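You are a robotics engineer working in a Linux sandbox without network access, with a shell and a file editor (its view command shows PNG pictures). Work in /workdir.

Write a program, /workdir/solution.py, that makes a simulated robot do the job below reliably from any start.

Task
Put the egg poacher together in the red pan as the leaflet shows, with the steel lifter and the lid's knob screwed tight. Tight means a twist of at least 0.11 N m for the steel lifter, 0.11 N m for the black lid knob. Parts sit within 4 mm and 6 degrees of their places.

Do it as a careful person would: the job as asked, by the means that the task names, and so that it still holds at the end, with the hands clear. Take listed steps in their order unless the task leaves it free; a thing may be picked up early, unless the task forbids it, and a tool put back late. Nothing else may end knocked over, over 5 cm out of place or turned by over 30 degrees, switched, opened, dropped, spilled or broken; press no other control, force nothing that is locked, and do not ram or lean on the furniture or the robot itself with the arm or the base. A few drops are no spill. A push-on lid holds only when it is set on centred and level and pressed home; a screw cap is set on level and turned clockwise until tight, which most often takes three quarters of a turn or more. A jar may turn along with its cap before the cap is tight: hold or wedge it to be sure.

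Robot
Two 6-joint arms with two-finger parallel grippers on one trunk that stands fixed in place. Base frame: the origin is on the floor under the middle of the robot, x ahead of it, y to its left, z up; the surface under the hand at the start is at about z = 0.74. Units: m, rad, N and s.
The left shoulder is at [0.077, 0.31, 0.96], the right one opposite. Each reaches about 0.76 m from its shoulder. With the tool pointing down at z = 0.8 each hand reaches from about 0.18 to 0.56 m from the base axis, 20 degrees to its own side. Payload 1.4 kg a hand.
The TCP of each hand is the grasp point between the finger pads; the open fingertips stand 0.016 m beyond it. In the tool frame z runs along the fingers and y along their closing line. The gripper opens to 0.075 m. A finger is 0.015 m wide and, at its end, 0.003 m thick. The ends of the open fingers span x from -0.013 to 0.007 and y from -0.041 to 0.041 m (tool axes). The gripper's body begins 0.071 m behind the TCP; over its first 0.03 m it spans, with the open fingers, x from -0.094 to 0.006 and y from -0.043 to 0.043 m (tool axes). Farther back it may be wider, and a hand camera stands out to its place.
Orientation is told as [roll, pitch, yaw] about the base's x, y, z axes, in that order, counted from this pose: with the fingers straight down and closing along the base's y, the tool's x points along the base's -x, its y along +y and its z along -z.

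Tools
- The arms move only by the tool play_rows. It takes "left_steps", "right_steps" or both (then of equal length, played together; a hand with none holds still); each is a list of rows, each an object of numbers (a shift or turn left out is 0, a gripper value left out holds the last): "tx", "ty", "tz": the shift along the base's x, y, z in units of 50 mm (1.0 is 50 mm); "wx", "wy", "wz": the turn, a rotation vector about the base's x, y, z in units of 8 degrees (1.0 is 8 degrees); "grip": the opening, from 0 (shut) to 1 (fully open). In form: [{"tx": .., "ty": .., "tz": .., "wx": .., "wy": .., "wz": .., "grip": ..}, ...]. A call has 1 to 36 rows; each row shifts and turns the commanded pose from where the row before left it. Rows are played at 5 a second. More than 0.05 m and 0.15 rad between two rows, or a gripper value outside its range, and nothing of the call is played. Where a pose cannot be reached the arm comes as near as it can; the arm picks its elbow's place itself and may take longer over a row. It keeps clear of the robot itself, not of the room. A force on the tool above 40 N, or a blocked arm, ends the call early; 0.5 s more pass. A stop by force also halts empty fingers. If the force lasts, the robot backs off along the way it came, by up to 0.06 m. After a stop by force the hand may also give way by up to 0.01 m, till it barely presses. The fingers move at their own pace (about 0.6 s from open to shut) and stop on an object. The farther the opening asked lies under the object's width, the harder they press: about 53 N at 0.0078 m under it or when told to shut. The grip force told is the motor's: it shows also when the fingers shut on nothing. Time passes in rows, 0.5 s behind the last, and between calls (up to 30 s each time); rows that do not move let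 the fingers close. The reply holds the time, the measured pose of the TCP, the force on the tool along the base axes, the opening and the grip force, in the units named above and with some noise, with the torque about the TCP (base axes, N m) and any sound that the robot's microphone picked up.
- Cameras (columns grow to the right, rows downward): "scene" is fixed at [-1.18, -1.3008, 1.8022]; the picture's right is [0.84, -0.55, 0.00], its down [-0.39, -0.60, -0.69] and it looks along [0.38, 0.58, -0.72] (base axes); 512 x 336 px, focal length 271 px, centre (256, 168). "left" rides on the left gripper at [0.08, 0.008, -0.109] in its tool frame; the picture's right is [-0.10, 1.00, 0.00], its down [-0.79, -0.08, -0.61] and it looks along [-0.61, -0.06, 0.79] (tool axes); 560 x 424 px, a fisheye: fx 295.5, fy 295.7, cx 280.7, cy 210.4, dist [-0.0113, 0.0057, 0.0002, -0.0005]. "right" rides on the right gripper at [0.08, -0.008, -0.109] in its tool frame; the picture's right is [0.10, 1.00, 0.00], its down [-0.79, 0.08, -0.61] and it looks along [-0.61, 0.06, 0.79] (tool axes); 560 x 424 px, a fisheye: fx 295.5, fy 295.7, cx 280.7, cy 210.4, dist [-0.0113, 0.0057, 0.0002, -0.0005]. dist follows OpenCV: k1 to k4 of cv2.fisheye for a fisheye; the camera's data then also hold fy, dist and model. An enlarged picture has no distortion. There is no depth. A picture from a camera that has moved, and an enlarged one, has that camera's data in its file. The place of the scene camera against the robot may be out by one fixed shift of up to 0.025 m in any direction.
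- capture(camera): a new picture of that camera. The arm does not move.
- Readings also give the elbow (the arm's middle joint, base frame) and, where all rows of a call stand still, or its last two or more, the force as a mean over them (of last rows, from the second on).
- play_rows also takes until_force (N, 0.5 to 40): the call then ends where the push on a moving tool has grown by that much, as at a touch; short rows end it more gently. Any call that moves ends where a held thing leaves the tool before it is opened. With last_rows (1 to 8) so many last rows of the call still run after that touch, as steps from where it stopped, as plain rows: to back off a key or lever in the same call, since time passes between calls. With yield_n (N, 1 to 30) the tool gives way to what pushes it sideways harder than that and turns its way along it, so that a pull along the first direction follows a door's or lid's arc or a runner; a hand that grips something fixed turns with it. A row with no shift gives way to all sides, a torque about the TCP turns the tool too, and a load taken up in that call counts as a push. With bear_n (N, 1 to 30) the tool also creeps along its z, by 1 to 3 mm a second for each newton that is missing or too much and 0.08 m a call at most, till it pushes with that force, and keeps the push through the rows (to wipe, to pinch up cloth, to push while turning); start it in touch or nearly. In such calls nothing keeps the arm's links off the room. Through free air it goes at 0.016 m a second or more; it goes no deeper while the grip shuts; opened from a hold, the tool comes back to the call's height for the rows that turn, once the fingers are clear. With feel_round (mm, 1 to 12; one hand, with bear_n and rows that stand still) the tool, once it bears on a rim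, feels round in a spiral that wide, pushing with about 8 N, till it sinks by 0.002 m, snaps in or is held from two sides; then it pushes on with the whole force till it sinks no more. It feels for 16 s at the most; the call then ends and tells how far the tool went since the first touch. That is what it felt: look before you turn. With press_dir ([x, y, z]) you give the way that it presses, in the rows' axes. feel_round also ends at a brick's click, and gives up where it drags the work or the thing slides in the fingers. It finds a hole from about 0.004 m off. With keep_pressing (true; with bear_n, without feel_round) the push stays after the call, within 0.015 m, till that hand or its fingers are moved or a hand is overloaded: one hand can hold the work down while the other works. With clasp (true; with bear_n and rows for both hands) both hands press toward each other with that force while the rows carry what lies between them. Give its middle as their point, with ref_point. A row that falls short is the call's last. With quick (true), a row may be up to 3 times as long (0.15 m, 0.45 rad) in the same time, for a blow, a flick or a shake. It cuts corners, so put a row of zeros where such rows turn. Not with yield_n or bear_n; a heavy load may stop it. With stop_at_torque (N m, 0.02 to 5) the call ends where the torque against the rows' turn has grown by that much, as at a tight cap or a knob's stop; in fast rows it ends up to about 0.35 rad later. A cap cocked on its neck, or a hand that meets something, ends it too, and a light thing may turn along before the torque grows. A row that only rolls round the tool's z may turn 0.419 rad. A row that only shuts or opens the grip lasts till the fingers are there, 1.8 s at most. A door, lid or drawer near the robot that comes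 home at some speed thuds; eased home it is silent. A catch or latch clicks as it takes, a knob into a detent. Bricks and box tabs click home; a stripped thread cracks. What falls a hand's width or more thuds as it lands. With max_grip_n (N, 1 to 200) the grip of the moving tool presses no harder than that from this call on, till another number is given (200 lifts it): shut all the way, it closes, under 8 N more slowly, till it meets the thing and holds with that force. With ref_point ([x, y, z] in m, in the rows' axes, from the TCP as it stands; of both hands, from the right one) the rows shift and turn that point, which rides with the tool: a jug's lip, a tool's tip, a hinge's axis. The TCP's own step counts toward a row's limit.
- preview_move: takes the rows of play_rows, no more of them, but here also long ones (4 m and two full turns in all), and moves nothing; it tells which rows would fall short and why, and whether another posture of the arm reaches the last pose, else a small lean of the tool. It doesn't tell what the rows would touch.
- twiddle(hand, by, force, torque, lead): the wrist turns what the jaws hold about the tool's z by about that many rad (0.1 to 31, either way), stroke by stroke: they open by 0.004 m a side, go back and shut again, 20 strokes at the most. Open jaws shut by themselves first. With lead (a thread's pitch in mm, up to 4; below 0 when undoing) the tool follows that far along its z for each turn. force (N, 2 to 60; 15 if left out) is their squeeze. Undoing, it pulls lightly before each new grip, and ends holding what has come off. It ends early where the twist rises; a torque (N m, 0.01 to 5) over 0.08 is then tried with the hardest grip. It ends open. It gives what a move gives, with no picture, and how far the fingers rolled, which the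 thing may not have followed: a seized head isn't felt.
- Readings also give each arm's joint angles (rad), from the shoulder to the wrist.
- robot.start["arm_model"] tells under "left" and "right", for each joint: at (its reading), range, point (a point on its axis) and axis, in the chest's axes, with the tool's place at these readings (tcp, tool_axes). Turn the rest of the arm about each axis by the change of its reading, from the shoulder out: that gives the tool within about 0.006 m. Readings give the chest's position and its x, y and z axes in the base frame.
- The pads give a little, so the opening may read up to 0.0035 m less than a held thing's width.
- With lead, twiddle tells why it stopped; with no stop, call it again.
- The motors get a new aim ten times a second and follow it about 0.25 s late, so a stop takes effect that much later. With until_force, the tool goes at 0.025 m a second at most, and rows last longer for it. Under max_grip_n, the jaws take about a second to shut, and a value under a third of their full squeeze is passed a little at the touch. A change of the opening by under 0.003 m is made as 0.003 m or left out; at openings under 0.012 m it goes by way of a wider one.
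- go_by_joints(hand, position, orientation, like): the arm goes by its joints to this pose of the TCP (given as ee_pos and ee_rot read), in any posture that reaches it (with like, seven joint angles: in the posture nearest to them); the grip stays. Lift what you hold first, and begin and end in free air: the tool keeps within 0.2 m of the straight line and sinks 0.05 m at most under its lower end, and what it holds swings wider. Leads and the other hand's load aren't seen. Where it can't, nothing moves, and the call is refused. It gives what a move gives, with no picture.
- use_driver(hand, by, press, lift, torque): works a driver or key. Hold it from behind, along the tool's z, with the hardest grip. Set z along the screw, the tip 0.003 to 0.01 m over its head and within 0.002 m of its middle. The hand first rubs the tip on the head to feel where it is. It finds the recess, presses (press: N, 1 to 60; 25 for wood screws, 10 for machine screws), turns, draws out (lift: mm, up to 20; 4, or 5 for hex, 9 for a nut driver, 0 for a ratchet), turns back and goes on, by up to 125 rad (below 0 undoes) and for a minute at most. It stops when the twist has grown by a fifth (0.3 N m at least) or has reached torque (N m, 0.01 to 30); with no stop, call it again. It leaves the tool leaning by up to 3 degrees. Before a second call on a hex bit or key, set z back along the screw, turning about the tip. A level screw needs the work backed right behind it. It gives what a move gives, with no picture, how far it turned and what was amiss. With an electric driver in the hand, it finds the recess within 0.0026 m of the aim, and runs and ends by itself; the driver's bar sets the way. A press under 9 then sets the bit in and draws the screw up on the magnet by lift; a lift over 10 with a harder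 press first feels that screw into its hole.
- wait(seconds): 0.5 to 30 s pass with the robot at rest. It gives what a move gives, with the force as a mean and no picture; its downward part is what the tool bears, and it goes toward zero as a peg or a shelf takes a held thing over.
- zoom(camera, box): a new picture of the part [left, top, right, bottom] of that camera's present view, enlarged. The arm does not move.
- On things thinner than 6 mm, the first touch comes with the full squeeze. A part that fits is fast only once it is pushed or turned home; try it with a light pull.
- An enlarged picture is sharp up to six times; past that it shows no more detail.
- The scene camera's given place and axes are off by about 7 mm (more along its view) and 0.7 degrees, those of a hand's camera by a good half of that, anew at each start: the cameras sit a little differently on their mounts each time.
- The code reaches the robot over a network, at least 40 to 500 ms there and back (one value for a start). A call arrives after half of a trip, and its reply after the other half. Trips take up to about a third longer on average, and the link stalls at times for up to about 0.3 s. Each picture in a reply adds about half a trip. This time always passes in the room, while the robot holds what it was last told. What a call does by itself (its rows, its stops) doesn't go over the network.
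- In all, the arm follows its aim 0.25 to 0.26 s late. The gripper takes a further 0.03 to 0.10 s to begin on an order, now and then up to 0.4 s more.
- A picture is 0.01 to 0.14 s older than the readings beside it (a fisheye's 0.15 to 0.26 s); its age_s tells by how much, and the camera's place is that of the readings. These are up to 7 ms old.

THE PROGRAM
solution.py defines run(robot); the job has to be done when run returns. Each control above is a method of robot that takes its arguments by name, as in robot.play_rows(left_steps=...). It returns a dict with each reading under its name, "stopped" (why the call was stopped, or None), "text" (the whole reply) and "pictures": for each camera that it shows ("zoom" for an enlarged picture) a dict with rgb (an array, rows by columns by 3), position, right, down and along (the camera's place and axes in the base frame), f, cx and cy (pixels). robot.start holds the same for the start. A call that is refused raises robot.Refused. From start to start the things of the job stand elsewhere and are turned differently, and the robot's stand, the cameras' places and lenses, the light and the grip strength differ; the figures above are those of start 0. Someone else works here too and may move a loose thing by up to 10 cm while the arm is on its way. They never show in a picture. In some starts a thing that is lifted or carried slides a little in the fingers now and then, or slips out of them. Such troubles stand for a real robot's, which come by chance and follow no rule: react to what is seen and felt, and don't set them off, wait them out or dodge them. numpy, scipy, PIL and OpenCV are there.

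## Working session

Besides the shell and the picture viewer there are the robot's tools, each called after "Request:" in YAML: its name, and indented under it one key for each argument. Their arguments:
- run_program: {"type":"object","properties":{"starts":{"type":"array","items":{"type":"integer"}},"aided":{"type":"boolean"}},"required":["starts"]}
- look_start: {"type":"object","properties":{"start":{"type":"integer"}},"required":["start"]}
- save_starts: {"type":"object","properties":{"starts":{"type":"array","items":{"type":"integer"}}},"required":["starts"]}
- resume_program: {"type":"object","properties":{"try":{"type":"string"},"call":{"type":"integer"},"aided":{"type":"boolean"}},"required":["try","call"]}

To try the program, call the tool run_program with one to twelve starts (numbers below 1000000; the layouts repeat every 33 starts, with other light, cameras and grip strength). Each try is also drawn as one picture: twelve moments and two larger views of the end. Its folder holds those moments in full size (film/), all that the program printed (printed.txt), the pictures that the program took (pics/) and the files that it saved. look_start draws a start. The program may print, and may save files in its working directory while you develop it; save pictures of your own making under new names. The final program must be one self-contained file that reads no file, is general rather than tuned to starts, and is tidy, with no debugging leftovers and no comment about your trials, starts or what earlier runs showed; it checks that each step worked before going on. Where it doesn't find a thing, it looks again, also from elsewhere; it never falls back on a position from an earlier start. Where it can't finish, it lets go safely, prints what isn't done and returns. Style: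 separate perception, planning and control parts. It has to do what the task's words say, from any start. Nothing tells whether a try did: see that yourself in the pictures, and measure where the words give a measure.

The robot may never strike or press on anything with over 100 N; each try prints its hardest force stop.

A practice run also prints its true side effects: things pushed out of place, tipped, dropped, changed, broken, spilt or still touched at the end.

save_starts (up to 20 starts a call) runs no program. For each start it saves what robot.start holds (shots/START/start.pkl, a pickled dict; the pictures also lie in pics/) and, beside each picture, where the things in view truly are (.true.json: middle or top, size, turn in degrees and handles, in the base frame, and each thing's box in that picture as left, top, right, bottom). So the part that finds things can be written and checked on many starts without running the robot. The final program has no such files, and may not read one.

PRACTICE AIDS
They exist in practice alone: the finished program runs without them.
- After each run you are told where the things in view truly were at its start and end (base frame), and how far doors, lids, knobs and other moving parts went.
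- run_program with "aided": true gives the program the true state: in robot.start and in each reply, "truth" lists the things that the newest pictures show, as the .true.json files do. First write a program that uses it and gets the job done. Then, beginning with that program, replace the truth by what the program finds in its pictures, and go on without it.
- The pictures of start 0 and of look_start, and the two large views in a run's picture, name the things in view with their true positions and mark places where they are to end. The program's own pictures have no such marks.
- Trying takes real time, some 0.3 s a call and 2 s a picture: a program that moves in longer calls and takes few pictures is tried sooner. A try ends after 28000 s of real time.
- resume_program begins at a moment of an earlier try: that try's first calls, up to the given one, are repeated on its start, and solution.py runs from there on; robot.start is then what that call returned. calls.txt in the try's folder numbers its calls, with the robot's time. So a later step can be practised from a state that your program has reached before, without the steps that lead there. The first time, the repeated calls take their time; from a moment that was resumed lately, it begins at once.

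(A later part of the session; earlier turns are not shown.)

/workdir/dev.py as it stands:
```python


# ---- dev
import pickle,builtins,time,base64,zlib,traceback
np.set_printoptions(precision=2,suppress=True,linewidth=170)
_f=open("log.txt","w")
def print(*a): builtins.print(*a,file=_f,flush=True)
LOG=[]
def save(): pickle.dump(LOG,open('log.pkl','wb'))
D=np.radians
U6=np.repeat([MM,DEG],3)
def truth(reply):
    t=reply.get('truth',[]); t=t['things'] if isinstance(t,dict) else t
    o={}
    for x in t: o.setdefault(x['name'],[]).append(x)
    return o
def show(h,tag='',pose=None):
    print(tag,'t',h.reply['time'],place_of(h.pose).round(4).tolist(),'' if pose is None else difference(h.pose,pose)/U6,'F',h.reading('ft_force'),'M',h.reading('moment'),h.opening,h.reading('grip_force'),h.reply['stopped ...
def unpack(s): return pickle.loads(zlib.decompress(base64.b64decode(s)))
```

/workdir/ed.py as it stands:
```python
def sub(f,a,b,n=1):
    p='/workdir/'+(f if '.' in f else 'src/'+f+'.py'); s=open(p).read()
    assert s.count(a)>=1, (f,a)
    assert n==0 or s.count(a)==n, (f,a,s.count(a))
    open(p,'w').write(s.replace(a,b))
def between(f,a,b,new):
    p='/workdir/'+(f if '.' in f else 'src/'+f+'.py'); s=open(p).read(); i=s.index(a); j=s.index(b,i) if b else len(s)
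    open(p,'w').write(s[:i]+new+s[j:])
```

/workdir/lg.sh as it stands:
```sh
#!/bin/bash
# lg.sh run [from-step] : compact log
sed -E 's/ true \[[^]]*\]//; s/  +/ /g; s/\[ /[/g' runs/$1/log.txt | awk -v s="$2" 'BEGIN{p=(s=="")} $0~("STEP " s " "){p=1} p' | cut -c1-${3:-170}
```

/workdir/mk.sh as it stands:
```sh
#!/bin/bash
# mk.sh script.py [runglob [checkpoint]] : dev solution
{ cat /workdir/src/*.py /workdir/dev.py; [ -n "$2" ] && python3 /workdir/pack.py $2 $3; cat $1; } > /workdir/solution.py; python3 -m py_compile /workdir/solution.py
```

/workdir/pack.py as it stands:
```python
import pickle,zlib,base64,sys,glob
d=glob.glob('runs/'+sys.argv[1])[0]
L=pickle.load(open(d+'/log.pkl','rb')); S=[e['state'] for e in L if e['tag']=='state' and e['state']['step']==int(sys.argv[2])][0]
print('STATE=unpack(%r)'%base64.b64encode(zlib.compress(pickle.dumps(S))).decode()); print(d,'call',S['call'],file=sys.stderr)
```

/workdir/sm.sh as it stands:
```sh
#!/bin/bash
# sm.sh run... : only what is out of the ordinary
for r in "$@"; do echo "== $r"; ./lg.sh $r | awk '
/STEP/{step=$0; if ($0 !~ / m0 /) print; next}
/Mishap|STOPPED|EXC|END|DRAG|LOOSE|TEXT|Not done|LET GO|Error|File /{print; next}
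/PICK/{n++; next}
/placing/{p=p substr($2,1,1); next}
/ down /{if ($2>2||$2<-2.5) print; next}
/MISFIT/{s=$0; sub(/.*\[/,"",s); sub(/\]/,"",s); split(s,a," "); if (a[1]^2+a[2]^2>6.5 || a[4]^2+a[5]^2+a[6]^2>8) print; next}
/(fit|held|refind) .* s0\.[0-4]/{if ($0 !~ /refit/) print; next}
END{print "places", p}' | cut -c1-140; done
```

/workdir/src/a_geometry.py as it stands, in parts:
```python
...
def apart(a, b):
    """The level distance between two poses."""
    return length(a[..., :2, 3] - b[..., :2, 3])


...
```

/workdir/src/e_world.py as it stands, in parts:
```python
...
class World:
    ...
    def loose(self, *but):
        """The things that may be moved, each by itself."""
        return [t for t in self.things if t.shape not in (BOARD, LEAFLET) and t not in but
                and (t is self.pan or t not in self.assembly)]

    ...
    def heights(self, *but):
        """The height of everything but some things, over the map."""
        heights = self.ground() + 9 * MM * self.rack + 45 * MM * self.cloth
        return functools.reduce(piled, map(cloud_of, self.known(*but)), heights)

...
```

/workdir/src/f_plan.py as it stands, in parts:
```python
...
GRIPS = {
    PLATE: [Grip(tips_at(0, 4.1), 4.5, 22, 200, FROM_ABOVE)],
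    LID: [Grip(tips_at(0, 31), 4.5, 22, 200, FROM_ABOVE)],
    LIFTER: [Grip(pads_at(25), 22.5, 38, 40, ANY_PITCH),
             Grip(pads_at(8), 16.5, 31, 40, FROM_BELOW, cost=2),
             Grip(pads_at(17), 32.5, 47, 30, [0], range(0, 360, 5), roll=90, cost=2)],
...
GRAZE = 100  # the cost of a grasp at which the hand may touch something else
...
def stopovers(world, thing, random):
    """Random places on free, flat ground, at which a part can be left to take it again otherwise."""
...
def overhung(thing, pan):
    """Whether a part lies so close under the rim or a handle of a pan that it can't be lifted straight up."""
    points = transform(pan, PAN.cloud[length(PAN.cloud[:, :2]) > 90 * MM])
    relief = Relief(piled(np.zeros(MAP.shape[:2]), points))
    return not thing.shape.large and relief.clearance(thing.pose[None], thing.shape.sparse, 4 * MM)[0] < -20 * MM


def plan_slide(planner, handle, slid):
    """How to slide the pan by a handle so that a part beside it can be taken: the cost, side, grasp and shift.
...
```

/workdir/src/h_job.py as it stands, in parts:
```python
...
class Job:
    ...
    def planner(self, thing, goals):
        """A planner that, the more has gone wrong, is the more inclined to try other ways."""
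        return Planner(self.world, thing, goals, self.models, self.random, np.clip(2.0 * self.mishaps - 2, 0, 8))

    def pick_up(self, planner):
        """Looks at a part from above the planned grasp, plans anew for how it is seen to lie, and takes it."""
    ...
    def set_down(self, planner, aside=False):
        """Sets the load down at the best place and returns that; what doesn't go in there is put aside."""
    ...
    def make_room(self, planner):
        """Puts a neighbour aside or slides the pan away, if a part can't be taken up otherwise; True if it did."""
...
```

```bash
cd /workdir; ./sm.sh 034_start27; ./lg.sh 034_start27 | grep -v refit | head -60 | cut -c1-150
```

```text
== 034_start27
[168 0s] STEP 4 set the steel lifter on its stud m2 cpu 1 mem 114
 DRAGGED [1.5 1.5 -0.1 0. -0.3 -0. ] F [-0.1 0.3 -0.2]
 #58 held steel lifter s0.69 LOOSE 0.17 moved [-1.7 -1.7 1.5 3.9 -1.6 -6.2] y-179.1 t84.3 y-8 t84 err [-3.8 -0. 1.4]
 #62 fit steel lifter s0.45 moved [-0. 0.3 6.7 0.4 -0.1 0. ] y-12.2 t92.9 y172 t91 err [-0.4 0.7 -0.2]
 #64 fit steel lifter s0.49 moved [0.2 -0.9 -0.9 1. -0.1 2.1] y-8.9 t91.9 y172 t91 err [-0.8 -0.1 -0.8]
[357 670s] STOPPED stopped in row 5 (left hand): the held thing left the tool; the commanded pose is now the measured one
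Mishap: stopped in row 5 (left hand): the held thing left the tool; the commanded pose is now the measured one.
[357 670s] STEP 6 set the steel lifter on its stud m1 cpu 88 mem 469
 #142 held cup s0.74 LOOSE 0.51 moved [-1.7 -0.6 -2.7 -2.7 2.5 1.7] y-134.5 t3.5 y-137 t4 err [-2.6 1.6 -0.2]
 #165 fit cup s0.11 moved [-0.9 -5.6 -0.1 -0.2 0. 1.8] y178.4 t0.7 y-178 t0 err [-36.7 -53.3 -1.2]
Mishap: the cup isn't where it was expected.
[854 1482s] STEP 13 put a cup in m1 cpu 190 mem 513
 #193 held cup s0.85 LOOSE 0.10 moved [-27.5 -2.5 -18.2 -2.2 35.9 -2.9] y178.7 t35.9 y178 t36 err [-4.5 2.7 -0.6]
[967 1662s] STOPPED stopped in row 7 (left hand): the held thing left the tool; the commanded pose is now the measured one
Mishap: stopped in row 7 (left hand): the held thing left the tool; the commanded pose is now the measured one.
[967 1662s] STEP 14 put a cup in m2 cpu 208 mem 535
[1296 2172s] END cpu 245 mem 535
places ssggggsggg
[168 0s] STEP 4 set the steel lifter on its stud m2 cpu 1 mem 114
 search steel lifter s0.54 [0.663, 0.321, 0.752] y-127 t82 7 cpu 33
 look_at steel lifter left [0.583, 0.348, 0.903] q [0.12 0.74 1.15 0.74 0.18 0.38]
 #25 fit steel lifter s0.66 moved [0.2 -0.1 -0.2 -0. 0. -0. ] y-123.1 t80.7 y-1 t81 err [-2.8 -3.5 -0.4]
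 #26 refind steel lifter s0.67 [0.665, 0.32, 0.752] y-123 t81 y-1 t81 err [-2.8 -3.5 -0.4]
 #27 fit cup plate s0.77 moved [0.8 -2.4 0.5 0.2 -0.3 0. ] y-0.5 t0.3 y-90 t0 err [-2.8 -1.5 -0. ]
 approached [-0. 0.1 0.3 0.1 -0. -0. ] F [0.2 -0.2 0.3]
 DRAGGED [1.5 1.5 -0.1 0. -0.3 -0. ] F [-0.1 0.3 -0.2]
 #28 fit cup plate s0.78 moved [0.5 0.9 0.3 -0. -0.8 -0.7] y-1.1 t0.8 y-91 t0 err [-3. -1. 0.2]
 search steel lifter s0.56 [0.662, 0.309, 0.755] y-168 t64 7 cpu 77
 look_at steel lifter left [0.583, 0.335, 0.908] q [0.09 0.73 1.15 0.75 0.17 0.36]
 #51 fit steel lifter s0.65 moved [-0.1 0. 0.1 0. -0. 0. ] y-166.2 t80.7 y-1 t81 err [-2.7 -3.5 -0.5]
 #52 refind steel lifter s0.66 [0.665, 0.319, 0.751] y-166 t81 y-1 t81 err [-2.7 -3.5 -0.5]
[289 573s] STEP 5 set the steel lifter on its stud m0 cpu 79 mem 422
[289 573s] PICK steel lifter [0.665, 0.319, 0.751] y-166 t81 cost 174.6
 #55 fit steel lifter s0.67 moved [0. -0.1 -0.5 -0.1 0. -0. ] y-165.6 t80.4 y-1 t81 err [-4.3 -2.9 -0.2]
 #56 refind steel lifter s0.67 [0.664, 0.32, 0.752] y-166 t80 y-1 t81 err [-4.3 -2.9 -0.2]
 #57 fit steel lifter s0.60 moved [-0.2 2.5 0.5 0.3 -0. 0.3] y-165.8 t80.7 y-1 t81 err [-4.4 -0.4 0.3]
 approached [0.2 0.2 -0.9 0.2 -0.4 0.1] F [0. 0.6 0.1]
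 #58 held steel lifter s0.69 LOOSE 0.17 moved [-1.7 -1.7 1.5 3.9 -1.6 -6.2] y-179.1 t84.3 y-8 t84 err [-3.8 -0. 1.4]
 picked left grip0 pitch 77 w 0.0245 F [0.9 -0.6 -0.7] q [-0.07 1.15 0.89 0.8 -0.09 1.92]
 placing stop [0.367, 0.429, 0.762] tilt 90 q [0.64 0.77 1.69 0.83 0.15 -0.75]
 watch cup 0.8
 #60 held steel lifter s0.67 moved [-2.4 0.6 -0.1 0.4 0. -0.4] y4.7 t89.4 y-176 t89 err [-4.5 1.5 -1.1]
 approached [0.1 -0.1 0.3 0. -0.3 0.1] F [-0.5 0.8 0.7]
 down -0.7 [-0.7 -0.2 0. -0.1 -0.3 0. ] F [0.1 0.4 -0.3]
[334 638s] PICK steel lifter [0.366, 0.446, 0.762] y5 t90 cost 16.2
 watch cup 0.71
 #62 fit steel lifter s0.45 moved [-0. 0.3 6.7 0.4 -0.1 0. ] y-12.2 t92.9 y172 t91 err [-0.4 0.7 -0.2]
 #63 refind steel lifter s0.50 [0.37, 0.444, 0.762] y-12 t93 y172 t91 err [-0.4 0.7 -0.2]
 #64 fit steel lifter s0.49 moved [0.2 -0.9 -0.9 1. -0.1 2.1] y-8.9 t91.9 y172 t91 err [-0.8 -0.1 -0.8]
 approached [0.1 0.2 -0.7 -0.1 -0.1 0.1] F [-0.1 0.6 0.6]
 #65 held steel lifter s0.73 moved [-1.3 0.4 -1. 0.5 -0.1 -0.4] y-8.6 t91.5 y173 t91 err [-3.7 0.1 -1.5]
 picked left grip0 pitch 54 w 0.0226 F [-0.1 0.3 -0.2] q [0.73 1.07 1.23 1.36 0.4 -0.58]
 placing stop [0.57, 0.326, 0.75] tilt 0 q [0.14 0.71 2.03 -0.52 0.33 0.3 ]
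 #67 held steel lifter s0.75 moved [-1.2 -0.9 -0.8 0.1 0.1 0. ] y-52.9 t1.1 y102 t1 err [-3.5 -3.2 -0.4]
[357 670s] STOPPED stopped in row 5 (left hand): the held thing left the tool; the commanded pose is now the measured one
Mishap: stopped in row 5 (left hand): the held thing left the tool; the commanded pose is now the measured one.
[357 670s] STEP 6 set the steel lifter on its stud m1 cpu 88 mem 469
 search steel lifter s0.60 [0.568, 0.327, 0.767] y0 t1 7 cpu 121
 look_at steel lifter left [0.541, 0.324, 0.892] q [0.04 0.71 1.21 0.87 -0.07 -0.16]
 #91 fit steel lifter s0.59 moved [0.1 0. -0.2 -0. 0.1 0. ] y0.0 t0.4 y102 t0 err [-2.5 -0.2 0.4]
 #92 refind steel lifter s0.59 [0.57, 0.328, 0.767] y0 t0 y102 t0 err [-2.5 -0.2 0.4]
[405 781s] PICK steel lifter [0.57, 0.328, 0.767] y0 t0 cost 0.5
 #94 fit steel lifter s0.63 moved [0.1 0. -0.2 -0. 0.1 0. ] y0.0 t0.5 y102 t0 err [-2.3 1.4 0.5]
 #95 refind steel lifter s0.64 [0.57, 0.329, 0.767] y0 t1 y102 t0 err [-2.3 1.4 0.5]
 #96 fit steel lifter s0.63 moved [0.1 -0.4 0.1 0. 0.1 0. ] y0.0 t0.6 y102 t0 err [-2.1 1. 0.6]
 approached [0.1 0.1 0.8 0.2 0. 0.3] F [0.7 -0.6 1.6]
 #97 held steel lifter s0.59 moved [-0.1 -0. 0.7 -1.2 -0.4 0. ] y-0.4 t1.5 y102 t2 err [-3. 0.1 1.5]
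 picked left grip0 pitch 20 w 0.0224 F [-0.4 -0.8 -0.5] q [0.05 0.91 1.17 0.73 -0.06 -0.1 ]
 placing goal [0.515, 0.118, 0.788] tilt 0 q [-0.39 0.8 1.34 0.65 -0.03 0.03]
 watch lid knob 0.69
 #99 held steel lifter s0.70 moved [-0.6 -0.1 -0.1 -0. -0.2 0. ] y-33.4 t0.8 y69 t1 err [-4. -2.5 1. ]
 #100 fit cup plate s0.80 moved [-1.3 -2.5 1.2 -0. -0.7 -0.2] y-1.5 t0.7 y-91 t0 err [-3.5 -1.6 0.2]
 approached [-0.7 0.2 -0.7 0.1 0.2 -0.1] F [0.4 1. 0.1]
 #101 held steel lifter s0.68 moved [-0.1 0.2 0.4 0.2 -0.1 -0. ] y-33.5 t0.4 y68 t0 err [-3.3 -1.3 1.4]
 #102 fit cup plate s0.78 moved [0.3 0.6 0.4 0.1 -0.7 0.1] y-1.4 t0.7 y-91 t0 err [-3.2 -1.1 0.6]
 approached [0.1 -0.1 0.1 0.2 0.2 -0.1] F [-0.9 0.6 -1.1]
 down 0.3 [0.4 0.5 0.5 0. 0.2 -0. ] F [-1.2 1. -0.8]
 #103 fit cup plate s0.78 moved [-0.1 0. 0.2 0.1 -0.9 -0.1] y-1.5 t0.9 y-91 t0 err [-3.4 -1. 0.8]
```

```bash
cd /workdir && cat > /tmp/e4.py <<'E'
from ed import *
between('h_job','    def make_room(','        hand, grip = self.hands[side], GRIPS[handle.shape][0]','''    def make_room(self, planner):
        """Puts a neighbour aside or slides the pan away, if a part can't be taken up otherwise; True if it did."""
        world, thing = self.world, planner.thing
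        covered = overhung(thing, world.pan.pose)
        cost = np.inf if covered else planner.grasp()[0]
        if cost < (np.inf if self.mishaps < 2 else GRAZE):
            return False
        worthwhile = cost - GRAZE / 2
        for other in [] if covered else world.loose(thing, world.pan):
            if other.pose is not None and planner.grasp(world.heights(thing, other))[0] < worthwhile:
                places = [p for p in stopovers(world, other, self.random) if apart(p.pose, thing.pose) > 0.15]
                aside = self.planner(other, places[:30])
                self.pick_up(aside)
                self.set_down(aside)
                return True
        handles = [part for part in (world.lid, world.lifter, world.plate) if part in world.assembly]
        return bool(handles) and self.slide_pan(planner, handles[0], worthwhile)

    def slide_pan(self, planner, handle, worthwhile):
        """Slides the pan a little, by a part that is in it, away from a loose part; False if that is no use."""
        world = self.world
        cost, side, grasp, step = plan_slide(planner, handle, self.slid)
        if cost >= worthwhile:
            return False
''')
E
PYTHONPATH=. python3 /tmp/e4.py; ./mk.sh e/full.py
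```

```text
(no output)
```

Request:
run_program:
  starts: [29,31,32,40,42,43,44,45,23,24]
  aided: true

```text
start 29: the program ran to its end; ended at 1945 s after 776 calls; force stops 0; side effects: poach lifter on the floor; picture: runs/035_start29/film.png
truly, at the start (base frame, m): red poacher pan middle [0.531, 0.086, 0.774], turned -90.0 degrees; cup plate middle [0.537, 0.433, 0.767], turned -90.0 degrees; poaching cup middle [0.382, 0.259, 0.773], turned 137.0 degrees; poaching cup middle [0.589, 0.243, 0.773], turned 61.0 degrees; poaching cup middle [0.338, 0.075, 0.763], turned 15.0 degrees; poaching cup middle [0.363, -0.083, 0.773], turned 165.0 degrees; glass lid middle [0.537, -0.249, 0.773], turned -90.0 degrees; steel lifter middle [0.306, 0.42, 0.752], turned 31.0 degrees; black lid knob middle [0.366, -0.201, 0.767], turned -5.0 degrees; cream draining board middle [0.491, -0.204, 0.745], turned -90.0 degrees; grey draining board middle [0.489, 0.385, 0.749], turned -90.0 degrees
truly, at the end (base frame, m): red poacher pan middle [0.531, 0.086, 0.774], turned -90.0 degrees; cup plate middle [0.529, 0.086, 0.788], turned -90.0 degrees; poaching cup middle [0.382, 0.259, 0.773], turned 137.0 degrees; poaching cup middle [0.588, 0.244, 0.773], turned 61.0 degrees; poaching cup middle [0.338, 0.075, 0.763], turned 15.0 degrees; poaching cup middle [0.363, -0.083, 0.773], turned 165.0 degrees; glass lid middle [0.537, -0.249, 0.773], turned -90.0 degrees; black lid knob middle [0.366, -0.201, 0.767], turned -5.0 degrees; grey draining board middle [0.489, 0.385, 0.749], turned -90.0 degrees; cream draining board middle [0.491, -0.204, 0.745], turned -90.0 degrees

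start 31: the program ran to its end; ended at 2202 s after 1170 calls; force stops 0; side effects: none; picture: runs/035_start31/film.png
truly, at the start (base frame, m): red poacher pan middle [0.534, 0.04, 0.774], turned -90.0 degrees; cup plate middle [0.515, 0.397, 0.767], turned -95.0 degrees; poaching cup middle [0.476, 0.25, 0.773], turned 158.0 degrees; poaching cup middle [0.336, 0.284, 0.773], turned 48.0 degrees; poaching cup middle [0.342, 0.019, 0.763], turned 80.0 degrees; poaching cup middle [0.318, -0.277, 0.768], turned -42.0 degrees; glass lid middle [0.535, -0.301, 0.773], turned -90.0 degrees; steel lifter middle [0.713, 0.351, 0.752], turned 37.0 degrees; black lid knob middle [0.371, -0.082, 0.757], turned 91.0 degrees; grey draining board middle [0.463, 0.353, 0.749], turned -95.0 degrees; cream draining board middle [0.489, -0.255, 0.745], turned -90.0 degrees
truly, at the end (base frame, m): red poacher pan middle [0.542, 0.062, 0.774], turned -89.0 degrees; cup plate middle [0.54, 0.062, 0.788], turned -90.0 degrees; poaching cup middle [0.504, 0.097, 0.778], turned 135.0 degrees; poaching cup middle [0.576, 0.026, 0.778], turned -45.0 degrees; poaching cup middle [0.576, 0.098, 0.778], turned 46.0 degrees; poaching cup middle [0.505, 0.026, 0.778], turned -134.0 degrees; glass lid middle [0.541, 0.063, 0.824], turned -83.0 degrees; steel lifter middle [0.54, 0.062, 0.799], turned -22.0 degrees; black lid knob middle [0.541, 0.063, 0.848], turned 56.0 degrees; grey draining board middle [0.463, 0.353, 0.749], turned -95.0 degrees; cream draining board middle [0.489, -0.255, 0.745], turned -90.0 degrees

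start 32: the program ran to its end; ended at 2041 s after 1089 calls; force stops 0; side effects: none; picture: runs/035_start32/film.png
truly, at the start (base frame, m): red poacher pan middle [0.534, 0.14, 0.774], turned -90.0 degrees; cup plate middle [0.504, 0.501, 0.767], turned -88.0 degrees; poaching cup middle [0.363, 0.325, 0.773], turned -115.0 degrees; poaching cup middle [0.345, 0.441, 0.773], turned -108.0 degrees; poaching cup middle [0.343, 0.069, 0.763], turned 163.0 degrees; poaching cup middle [0.324, -0.22, 0.769], turned -98.0 degrees; glass lid middle [0.535, -0.201, 0.773], turned -90.0 degrees; steel lifter middle [0.477, 0.303, 0.762], turned 172.0 degrees; black lid knob middle [0.31, -0.049, 0.757], turned 103.0 degrees; cream draining board middle [0.489, -0.155, 0.745], turned -90.0 degrees; grey draining board middle [0.458, 0.451, 0.749], turned -88.0 degrees
truly, at the end (base frame, m): red poacher pan middle [0.534, 0.14, 0.774], turned -90.0 degrees; cup plate middle [0.533, 0.14, 0.788], turned -90.0 degrees; poaching cup middle [0.567, 0.176, 0.778], turned 46.0 degrees; poaching cup middle [0.497, 0.104, 0.778], turned -134.0 degrees; poaching cup middle [0.497, 0.176, 0.778], turned 135.0 degrees; poaching cup middle [0.569, 0.106, 0.778], turned -45.0 degrees; glass lid middle [0.532, 0.141, 0.824], turned -65.0 degrees; steel lifter middle [0.533, 0.14, 0.799], turned 65.0 degrees; black lid knob middle [0.532, 0.141, 0.848], turned 127.0 degrees; grey draining board middle [0.458, 0.451, 0.749], turned -88.0 degrees; cream draining board middle [0.489, -0.155, 0.745], turned -90.0 degrees

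start 40: the program ran to its end; ended at 1860 s after 1046 calls; force stops 0; side effects: none; picture: runs/035_start40/film.png
truly, at the start (base frame, m): red poacher pan middle [0.534, 0.14, 0.774], turned -90.0 degrees; cup plate middle [0.521, 0.503, 0.767], turned -96.0 degrees; poaching cup middle [0.347, 0.13, 0.763], turned -108.0 degrees; poaching cup middle [0.528, 0.311, 0.773], turned -77.0 degrees; poaching cup middle [0.319, -0.039, 0.768], turned 77.0 degrees; poaching cup middle [0.316, -0.211, 0.767], turned 165.0 degrees; glass lid middle [0.535, -0.201, 0.773], turned -90.0 degrees; steel lifter middle [0.315, 0.347, 0.762], turned 156.0 degrees; black lid knob middle [0.358, 0.041, 0.757], turned 176.0 degrees; cream draining board middle [0.489, -0.155, 0.745], turned -90.0 degrees; grey draining board middle [0.468, 0.461, 0.749], turned -96.0 degrees
truly, at the end (base frame, m): red poacher pan middle [0.539, 0.138, 0.774], turned -90.0 degrees; cup plate middle [0.537, 0.138, 0.788], turned -90.0 degrees; poaching cup middle [0.501, 0.174, 0.778], turned 131.0 degrees; poaching cup middle [0.501, 0.104, 0.778], turned -137.0 degrees; poaching cup middle [0.572, 0.104, 0.778], turned -45.0 degrees; poaching cup middle [0.572, 0.175, 0.778], turned 46.0 degrees; glass lid middle [0.538, 0.139, 0.824], turned -75.0 degrees; steel lifter middle [0.537, 0.138, 0.799], turned -78.0 degrees; black lid knob middle [0.538, 0.139, 0.848], turned 179.0 degrees; grey draining board middle [0.468, 0.461, 0.749], turned -96.0 degrees; cream draining board middle [0.489, -0.155, 0.745], turned -90.0 degrees

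start 42: the program ran to its end; ended at 1679 s after 947 calls; force stops 0; side effects: none; picture: runs/035_start42/film.png
truly, at the start (base frame, m): red poacher pan middle [0.434, 0.04, 0.774], turned -90.0 degrees; cup plate middle [0.43, 0.394, 0.767], turned -89.0 degrees; poaching cup middle [0.24, -0.035, 0.763], turned -25.0 degrees; poaching cup middle [0.22, 0.277, 0.769], turned 149.0 degrees; poaching cup middle [0.21, -0.14, 0.763], turned -99.0 degrees; poaching cup middle [0.281, -0.24, 0.773], turned 0.0 degrees; glass lid middle [0.435, -0.301, 0.773], turned -90.0 degrees; steel lifter middle [0.501, 0.178, 0.751], turned -14.0 degrees; black lid knob middle [0.46, -0.151, 0.767], turned 167.0 degrees; grey draining board middle [0.383, 0.345, 0.749], turned -89.0 degrees; cream draining board middle [0.389, -0.255, 0.745], turned -90.0 degrees
truly, at the end (base frame, m): red poacher pan middle [0.436, 0.036, 0.774], turned -90.0 degrees; cup plate middle [0.434, 0.035, 0.788], turned -90.0 degrees; poaching cup middle [0.399, -0.001, 0.778], turned -136.0 degrees; poaching cup middle [0.399, 0.071, 0.778], turned 133.0 degrees; poaching cup middle [0.47, 0.071, 0.778], turned 43.0 degrees; poaching cup middle [0.469, 0.0, 0.778], turned -45.0 degrees; glass lid middle [0.437, 0.035, 0.824], turned -53.0 degrees; steel lifter middle [0.434, 0.035, 0.799], turned 21.0 degrees; black lid knob middle [0.437, 0.035, 0.848], turned -175.0 degrees; grey draining board middle [0.383, 0.345, 0.749], turned -89.0 degrees; cream draining board middle [0.389, -0.255, 0.745], turned -90.0 degrees; napkin middle [0.576, -0.52, 0.763], its own corners [[0.583, -0.535, 0.741], [0.639, -0.601, 0.745], [0.652, -0.529, 0.771], [0.457, -0.433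, 0.743]], 23% lying open

start 43: the program ran to its end; ended at 1770 s after 999 calls; force stops 0; side effects: none; picture: runs/035_start43/film.png
truly, at the start (base frame, m): red poacher pan middle [0.534, 0.14, 0.774], turned -90.0 degrees; cup plate middle [0.53, 0.484, 0.767], turned -93.0 degrees; poaching cup middle [0.41, 0.308, 0.773], turned -36.0 degrees; poaching cup middle [0.303, 0.327, 0.768], turned -168.0 degrees; poaching cup middle [0.325, 0.029, 0.763], turned -38.0 degrees; poaching cup middle [0.481, -0.017, 0.773], turned 62.0 degrees; glass lid middle [0.535, -0.183, 0.773], turned -91.0 degrees; steel lifter middle [0.514, 0.35, 0.762], turned -133.0 degrees; black lid knob middle [0.562, 0.004, 0.767], turned 173.0 degrees; cream draining board middle [0.49, -0.136, 0.745], turned -91.0 degrees; grey draining board middle [0.48, 0.439, 0.749], turned -93.0 degrees
truly, at the end (base frame, m): red poacher pan middle [0.536, 0.139, 0.774], turned -90.0 degrees; cup plate middle [0.534, 0.139, 0.788], turned -90.0 degrees; poaching cup middle [0.571, 0.175, 0.778], turned 46.0 degrees; poaching cup middle [0.499, 0.175, 0.778], turned 134.0 degrees; poaching cup middle [0.57, 0.103, 0.778], turned -46.0 degrees; poaching cup middle [0.498, 0.103, 0.778], turned -137.0 degrees; glass lid middle [0.534, 0.14, 0.824], turned -63.0 degrees; steel lifter middle [0.534, 0.139, 0.799], turned 56.0 degrees; black lid knob middle [0.534, 0.14, 0.848], turned -176.0 degrees; grey draining board middle [0.48, 0.439, 0.749], turned -93.0 degrees; cream draining board middle [0.49, -0.136, 0.745], turned -91.0 degrees

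start 44: the program ran to its end; ended at 1661 s after 925 calls; force stops 0; side effects: none; picture: runs/035_start44/film.png
truly, at the start (base frame, m): red poacher pan middle [0.534, 0.14, 0.774], turned -90.0 degrees; cup plate middle [0.51, 0.503, 0.767], turned -90.0 degrees; poaching cup middle [0.398, 0.325, 0.773], turned 135.0 degrees; poaching cup middle [0.339, 0.191, 0.763], turned 154.0 degrees; poaching cup middle [0.317, 0.073, 0.763], turned 143.0 degrees; poaching cup middle [0.351, -0.074, 0.773], turned 104.0 degrees; glass lid middle [0.642, -0.186, 0.773], turned 3.0 degrees; steel lifter middle [0.526, 0.356, 0.762], turned -147.0 degrees; black lid knob middle [0.454, -0.213, 0.767], turned -172.0 degrees; cream draining board middle [0.494, -0.157, 0.745], turned -90.0 degrees; grey draining board middle [0.462, 0.455, 0.749], turned -90.0 degrees
truly, at the end (base frame, m): red poacher pan middle [0.533, 0.141, 0.774], turned -90.0 degrees; cup plate middle [0.533, 0.143, 0.788], turned -91.0 degrees; poaching cup middle [0.57, 0.177, 0.778], turned 43.0 degrees; poaching cup middle [0.498, 0.179, 0.778], turned 134.0 degrees; poaching cup middle [0.496, 0.109, 0.778], turned -136.0 degrees; poaching cup middle [0.568, 0.107, 0.778], turned -47.0 degrees; glass lid middle [0.532, 0.142, 0.824], turned 26.0 degrees; steel lifter middle [0.533, 0.143, 0.799], turned 89.0 degrees; black lid knob middle [0.532, 0.142, 0.848], turned -133.0 degrees; grey draining board middle [0.462, 0.455, 0.749], turned -90.0 degrees

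start 45: the program ran to its end; ended at 1922 s after 960 calls; force stops 0; side effects: none; picture: runs/035_start45/film.png
truly, at the start (base frame, m): red poacher pan middle [0.534, 0.04, 0.774], turned -90.0 degrees; cup plate middle [0.531, 0.384, 0.767], turned -91.0 degrees; poaching cup middle [0.366, 0.222, 0.773], turned -91.0 degrees; poaching cup middle [0.339, 0.045, 0.763], turned 45.0 degrees; poaching cup middle [0.558, -0.115, 0.773], turned 111.0 degrees; poaching cup middle [0.377, -0.329, 0.773], turned 87.0 degrees; glass lid middle [0.535, -0.301, 0.773], turned -90.0 degrees; steel lifter middle [0.493, 0.218, 0.762], turned -93.0 degrees; black lid knob middle [0.317, -0.122, 0.757], turned -4.0 degrees; grey draining board middle [0.482, 0.336, 0.749], turned -91.0 degrees; cream draining board middle [0.489, -0.255, 0.745], turned -90.0 degrees
truly, at the end (base frame, m): red poacher pan middle [0.535, 0.042, 0.774], turned -90.0 degrees; cup plate middle [0.534, 0.043, 0.788], turned -90.0 degrees; poaching cup middle [0.569, 0.007, 0.778], turned -44.0 degrees; poaching cup middle [0.499, 0.077, 0.778], turned 135.0 degrees; poaching cup middle [0.57, 0.077, 0.778], turned 44.0 degrees; poaching cup middle [0.498, 0.007, 0.778], turned -136.0 degrees; glass lid middle [0.534, 0.044, 0.824], turned -46.0 degrees; steel lifter middle [0.534, 0.043, 0.799], turned 161.0 degrees; black lid knob middle [0.534, 0.044, 0.848], turned 15.0 degrees; grey draining board middle [0.482, 0.336, 0.749], turned -91.0 degrees; cream draining board middle [0.489, -0.255, 0.745], turned -90.0 degrees

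start 23: the program did not end by itself; ended at 678 s after 382 calls; force stops 0; side effects: none; picture: runs/035_start23/film.png
truly, at the start (base frame, m): red poacher pan middle [0.484, 0.04, 0.774], turned -90.0 degrees; cup plate middle [0.475, 0.4, 0.767], turned -89.0 degrees; poaching cup middle [0.439, 0.218, 0.773], turned -73.0 degrees; poaching cup middle [0.311, 0.286, 0.773], turned 126.0 degrees; poaching cup middle [0.556, -0.116, 0.773], turned 69.0 degrees; poaching cup middle [0.281, -0.083, 0.763], turned -156.0 degrees; glass lid middle [0.485, -0.301, 0.773], turned -90.0 degrees; steel lifter middle [0.314, 0.121, 0.752], turned 53.0 degrees; black lid knob middle [0.345, -0.252, 0.767], turned -116.0 degrees; cream draining board middle [0.439, -0.255, 0.745], turned -90.0 degrees; grey draining board middle [0.427, 0.352, 0.749], turned -89.0 degrees; leaflet middle [0.735, 0.035, 0.873], turned -89.0 degrees
truly, at the end (base frame, m): red poacher pan middle [0.484, 0.039, 0.774], turned -90.0 degrees; cup plate middle [0.483, 0.039, 0.788], turned -89.0 degrees; poaching cup middle [0.439, 0.218, 0.773], turned -73.0 degrees; poaching cup middle [0.311, 0.286, 0.773], turned 126.0 degrees; poaching cup middle [0.556, -0.116, 0.773], turned 69.0 degrees; poaching cup middle [0.281, -0.083, 0.763], turned -156.0 degrees; glass lid middle [0.485, -0.301, 0.773], turned -90.0 degrees; steel lifter middle [0.483, 0.039, 0.799], turned -20.0 degrees; black lid knob middle [0.345, -0.252, 0.767], turned -116.0 degrees; grey draining board middle [0.427, 0.352, 0.749], turned -89.0 degrees; cream draining board middle [0.439, -0.255, 0.745], turned -90.0 degrees; leaflet middle [0.735, 0.035, 0.873], turned -89.0 degrees

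start 24: the program ran to its end; ended at 1871 s after 1026 calls; force stops 0; side effects: none; picture: runs/035_start24/film.png
truly, at the start (base frame, m): red poacher pan middle [0.53, 0.048, 0.774], turned -92.0 degrees; cup plate middle [0.52, 0.384, 0.767], turned -87.0 degrees; poaching cup middle [0.348, 0.328, 0.773], turned 43.0 degrees; poaching cup middle [0.318, 0.161, 0.763], turned -13.0 degrees; poaching cup middle [0.475, -0.128, 0.773], turned -169.0 degrees; poaching cup middle [0.297, -0.272, 0.769], turned 59.0 degrees; glass lid middle [0.59, -0.293, 0.773], turned -90.0 degrees; steel lifter middle [0.545, 0.218, 0.762], turned 118.0 degrees; black lid knob middle [0.449, -0.335, 0.767], turned 1.0 degrees; cream draining board middle [0.461, -0.254, 0.745], turned -86.0 degrees; grey draining board middle [0.474, 0.334, 0.749], turned -87.0 degrees
truly, at the end (base frame, m): red poacher pan middle [0.533, 0.046, 0.774], turned -92.0 degrees; cup plate middle [0.532, 0.045, 0.788], turned -91.0 degrees; poaching cup middle [0.566, 0.008, 0.778], turned -46.0 degrees; poaching cup middle [0.567, 0.079, 0.778], turned 45.0 degrees; poaching cup middle [0.495, 0.011, 0.778], turned -138.0 degrees; poaching cup middle [0.498, 0.081, 0.778], turned 133.0 degrees; glass lid middle [0.532, 0.047, 0.824], turned -111.0 degrees; steel lifter middle [0.532, 0.045, 0.799], turned 39.0 degrees; black lid knob middle [0.532, 0.047, 0.848], turned -52.0 degrees; grey draining board middle [0.474, 0.334, 0.749], turned -87.0 degrees; cream draining board middle [0.461, -0.254, 0.745], turned -86.0 degrees
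```

```bash
cd /workdir; ./sm.sh 035_start{29,31,32,40,42,43,44,45,24} | cut -c1-125 | grep -v "^Mishap: stopped" | head -120; ls -la runs/035_start23; tail -5 runs/035_start23/printed.txt | cut -c1-300; tail -3 runs/035_start23/calls.txt
```

```text
== 035_start29
[138 223s] STOPPED stopped in row 21 (left hand): the held thing left the tool; the commanded pose is now the measured one
[138 223s] STEP 3 set the steel lifter on its stud m1 cpu 101 mem 544
[205 367s] STOPPED stopped in row 14 (left hand): the held thing left the tool; the commanded pose is now the measured one
[205 367s] STEP 4 set the steel lifter on its stud m2 cpu 143 mem 544
 TEXT ['heard: thud, thud']
 #96 refind steel lifter s0.38 [0.35, 0.244, 0.754] y-0 t7 
 #97 refind steel lifter s0.22 [0.752, -0.491, 0.754] y139 t79 
 #98 refind steel lifter s0.32 [0.469, 0.47, 0.761] y-0 t7 
 #99 refind steel lifter s0.31 [0.463, 0.558, 0.754] y-0 t127 
 #100 refind steel lifter s0.19 [0.521, -0.043, 0.752] y-13 t96 
 #101 refind steel lifter s0.21 [0.542, -0.043, 0.753] y168 t84 
 #102 refind steel lifter s0.16 [0.467, 0.399, 0.764] y-1 t17 
Mishap: the steel lifter isn't to be seen.
[269 518s] STEP 5 set the steel lifter on its stud m3 cpu 188 mem 544
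 #126 refind steel lifter s0.38 [0.349, 0.247, 0.753] y-1 t13 
 #127 refind steel lifter s0.30 [0.469, 0.47, 0.762] y-0 t5 
 #128 refind steel lifter s0.30 [0.466, 0.396, 0.765] y-0 t8 
 #129 refind steel lifter s0.19 [0.52, -0.044, 0.752] y-12 t97 
 #130 refind steel lifter s0.20 [0.609, 0.399, 0.75] y16 t91 
 #131 refind steel lifter s0.28 [0.471, 0.555, 0.752] y180 t44 
 #132 refind steel lifter s0.18 [0.548, -0.039, 0.745] y-19 t91 
Mishap: the steel lifter isn't to be seen.
[332 668s] STEP 6 set the steel lifter on its stud m4 cpu 261 mem 544
 #156 refind steel lifter s0.38 [0.349, 0.248, 0.75] y-1 t14 
 #157 refind steel lifter s0.30 [0.468, 0.467, 0.764] y-0 t11 
 #158 refind steel lifter s0.22 [0.766, -0.51, 0.751] y135 t69 
 #159 refind steel lifter s0.32 [0.466, 0.545, 0.754] y-169 t69 
 #160 refind steel lifter s0.19 [0.609, 0.399, 0.751] y180 t81 
 #161 refind steel lifter s0.15 [0.465, 0.397, 0.767] y-1 t18 
 #162 refind steel lifter s0.18 [0.505, -0.043, 0.761] y-0 t8 
Mishap: the steel lifter isn't to be seen.
[395 859s] STEP 7 set the steel lifter on its stud m5 cpu 317 mem 544
 #186 refind steel lifter s0.37 [0.351, 0.242, 0.758] y0 t14 
 #187 refind steel lifter s0.19 [0.467, 0.466, 0.766] y-0 t18 
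 #188 refind steel lifter s0.21 [0.47, 0.544, 0.753] y-180 t46 
 #189 refind steel lifter s0.26 [0.464, 0.399, 0.765] y-2 t20 
 #190 refind steel lifter s0.30 [0.609, 0.468, 0.751] y179 t87 
 #191 refind steel lifter s0.22 [0.52, -0.037, 0.756] y-4 t94 
 #192 refind steel lifter s0.31 [0.612, 0.396, 0.748] y-3 t92 
Mishap: the steel lifter isn't to be seen.
[457 1048s] STEP 8 set the steel lifter on its stud m6 cpu 364 mem 544
 #216 refind steel lifter s0.31 [0.468, 0.469, 0.761] y-0 t7 
 #217 refind steel lifter s0.36 [0.36, 0.248, 0.746] y-179 t89 
 #218 refind steel lifter s0.30 [0.467, 0.398, 0.766] y1 t18 
 #219 refind steel lifter s0.30 [0.611, 0.467, 0.749] y176 t82 
 #220 refind steel lifter s0.31 [0.465, 0.552, 0.75] y-144 t68 
 #221 refind steel lifter s0.25 [0.746, -0.493, 0.757] y163 t77 
 #222 refind steel lifter s0.29 [0.608, 0.394, 0.752] y179 t80 
Mishap: the steel lifter isn't to be seen.
[519 1219s] STEP 9 set the steel lifter on its stud m7 cpu 409 mem 544
 #246 refind steel lifter s0.29 [0.469, 0.47, 0.761] y-0 t8 
 #247 refind steel lifter s0.29 [0.356, 0.242, 0.758] y15 t86 
 #248 refind steel lifter s0.19 [0.521, -0.041, 0.752] y-8 t92 
 #249 refind steel lifter s0.31 [0.47, 0.551, 0.752] y-151 t50 
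 #250 refind steel lifter s0.18 [0.752, -0.508, 0.759] y87 t88 
 #251 refind steel lifter s0.29 [0.608, 0.462, 0.753] y177 t85 
 #252 refind steel lifter s0.26 [0.541, -0.041, 0.753] y166 t89 
Mishap: the steel lifter isn't to be seen.
[584 1410s] STEP 10 set the steel lifter on its stud m8 cpu 455 mem 544
 #276 refind steel lifter s0.42 [0.359, 0.248, 0.748] y-174 t77 
 #277 refind steel lifter s0.20 [0.467, 0.468, 0.762] y-0 t9 
 #278 refind steel lifter s0.27 [0.462, 0.397, 0.77] y-1 t12 
 #279 refind steel lifter s0.22 [0.546, -0.039, 0.746] y169 t87 
 #280 refind steel lifter s0.30 [0.611, 0.399, 0.749] y12 t91 
 #281 refind steel lifter s0.20 [0.521, -0.043, 0.751] y-9 t92 
 #282 refind steel lifter s0.30 [0.608, 0.467, 0.75] y178 t83 
Mishap: the steel lifter isn't to be seen.
[648 1593s] STEP 11 set the steel lifter on its stud m9 cpu 501 mem 544
 #306 refind steel lifter s0.44 [0.357, 0.247, 0.749] y0 t79 
 #307 refind steel lifter s0.24 [0.468, 0.468, 0.765] y-3 t24 
 #308 refind steel lifter s0.25 [0.347, 0.49, 0.759] y-97 t72 
 #309 refind steel lifter s0.28 [0.611, 0.395, 0.749] y-162 t89 
 #310 refind steel lifter s0.19 [0.551, -0.037, 0.745] y-0 t97 
 #311 refind steel lifter s0.25 [0.743, -0.486, 0.757] y154 t82 
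 #312 refind steel lifter s0.16 [0.61, 0.466, 0.749] y179 t84 
Mishap: the steel lifter isn't to be seen.
[710 1770s] STEP 12 set the steel lifter on its stud m10 cpu 548 mem 544
 #336 refind steel lifter s0.35 [0.358, 0.246, 0.748] y14 t74 
 #337 refind steel lifter s0.23 [0.345, 0.492, 0.758] y-72 t59 
 #338 refind steel lifter s0.32 [0.472, 0.475, 0.762] y-126 t84 
 #339 refind steel lifter s0.24 [0.746, -0.517, 0.755] y143 t102 
 #340 refind steel lifter s0.23 [0.548, -0.039, 0.746] y-22 t92 
 #341 refind steel lifter s0.27 [0.612, 0.395, 0.748] y177 t87 
 #342 refind steel lifter s0.20 [0.609, 0.469, 0.752] y178 t79 
Mishap: the steel lifter isn't to be seen.
Not done: set the steel lifter on its stud; screw the steel lifter tight; square the cup plate in the pan; put a cup in; put 
[776 1945s] END cpu 595 mem 544
places gss
== 035_start31
 #42 held steel lifter s0.69 LOOSE 0.45 moved [-4.9 -4. 0.2 -0.1 -0. -11.6] y-157.5 t89.8 y29 t90 err [6.2 -1.7 1.3]
[131 249s] STOPPED stopped in row 6 (left hand): the held thing left the tool; the commanded pose is now the measured one
[131 249s] STEP 3 set the steel lifter on its stud m1 cpu 99 mem 546
 #72 held steel lifter s0.66 LOOSE 0.53 moved [-4.4 -2.6 0.4 -0.8 -0.7 -10.5] y-146.1 t91.4 y24 t92 err [6.2 -1.9 2. ]
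 #106 fit pan s0.82 LOOSE 0.75 moved [0.7 1. -1. -0.2 -0.1 0.8] y0.2 t0.2 y-90 t0 err [4.5 -2. 0.5]
Mishap: the fingers missed the lid knob.
[892 1654s] STEP 13 set the knob on its stud m1 cpu 248 mem 546
 DRAGGED [-0.3 -2.6 -0.4 -0.5 -0.4 -0.2] F [-0.4 0.4 0.4]
[1170 2202s] END cpu 277 mem 546
places gsssggggsggg
== 035_start32
Mishap: the fingers missed the cup.
[595 1111s] STEP 9 put a cup in m1 cpu 184 mem 545
 down -3.0 [0. 0.2 -2.7 0.2 -0. 0.2] F [-0.6 -1.2 0.1]
[1089 2041s] END cpu 230 mem 545
places gsggggsggggg
== 035_start40
 #35 fit pan s0.78 LOOSE 0.69 moved [0. -0.4 0.1 -0.4 0.5 0. ] y-0.1 t0.7 y-90 t0 err [6.1 -1. 0.6]
 down 2.3 [1.9 -1. 3.6 -0.3 -0.5 -0. ] F [-2.1 0.6 2.6]
 #83 held cup s0.71 LOOSE 0.50 moved [-1.7 1.8 -2.2 2.8 2.5 3.7] y137.6 t3.8 y134 t4 err [7.4 -2.3 0.4]
 MISFIT cup [-0.8 -0.1 0.2 -0.1 -0.1 -3.6]
[1046 1860s] END cpu 216 mem 545
places gsgggsgsggg
== 035_start42
 down 2.1 [0.1 -0.3 2.4 -0.5 -0.2 0.4] F [-0.3 0.7 2.2]
[947 1679s] END cpu 215 mem 545
places gssgggsgsggg
== 035_start43
[999 1770s] END cpu 223 mem 545
places gsggggsggsg
total 9344
drwxr-xr-x  4 agent agent    4096 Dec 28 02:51 .
drwxr-xr-x 88 agent agent    4096 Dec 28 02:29 ..
-rw-r--r--  1 agent agent    8037 Jan  1  1970 calls.txt
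drwxr-xr-x  2 agent agent    4096 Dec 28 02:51 film
-rw-r--r--  1 agent agent 1436783 Jan  1  1970 film.png
-rw-r--r--  1 agent agent 7970713 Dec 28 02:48 log.pkl
-rw-r--r--  1 agent agent    9181 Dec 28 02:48 log.txt
drwxr-xr-x  2 agent agent    4096 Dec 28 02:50 pics
-rw-r--r--  1 agent agent       0 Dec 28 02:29 printed.txt
-rw-r--r--  1 agent agent  121287 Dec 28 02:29 solution.py
380 673.7 s play_rows
381 677.8 s play_rows
382 678.0 s zoom
```

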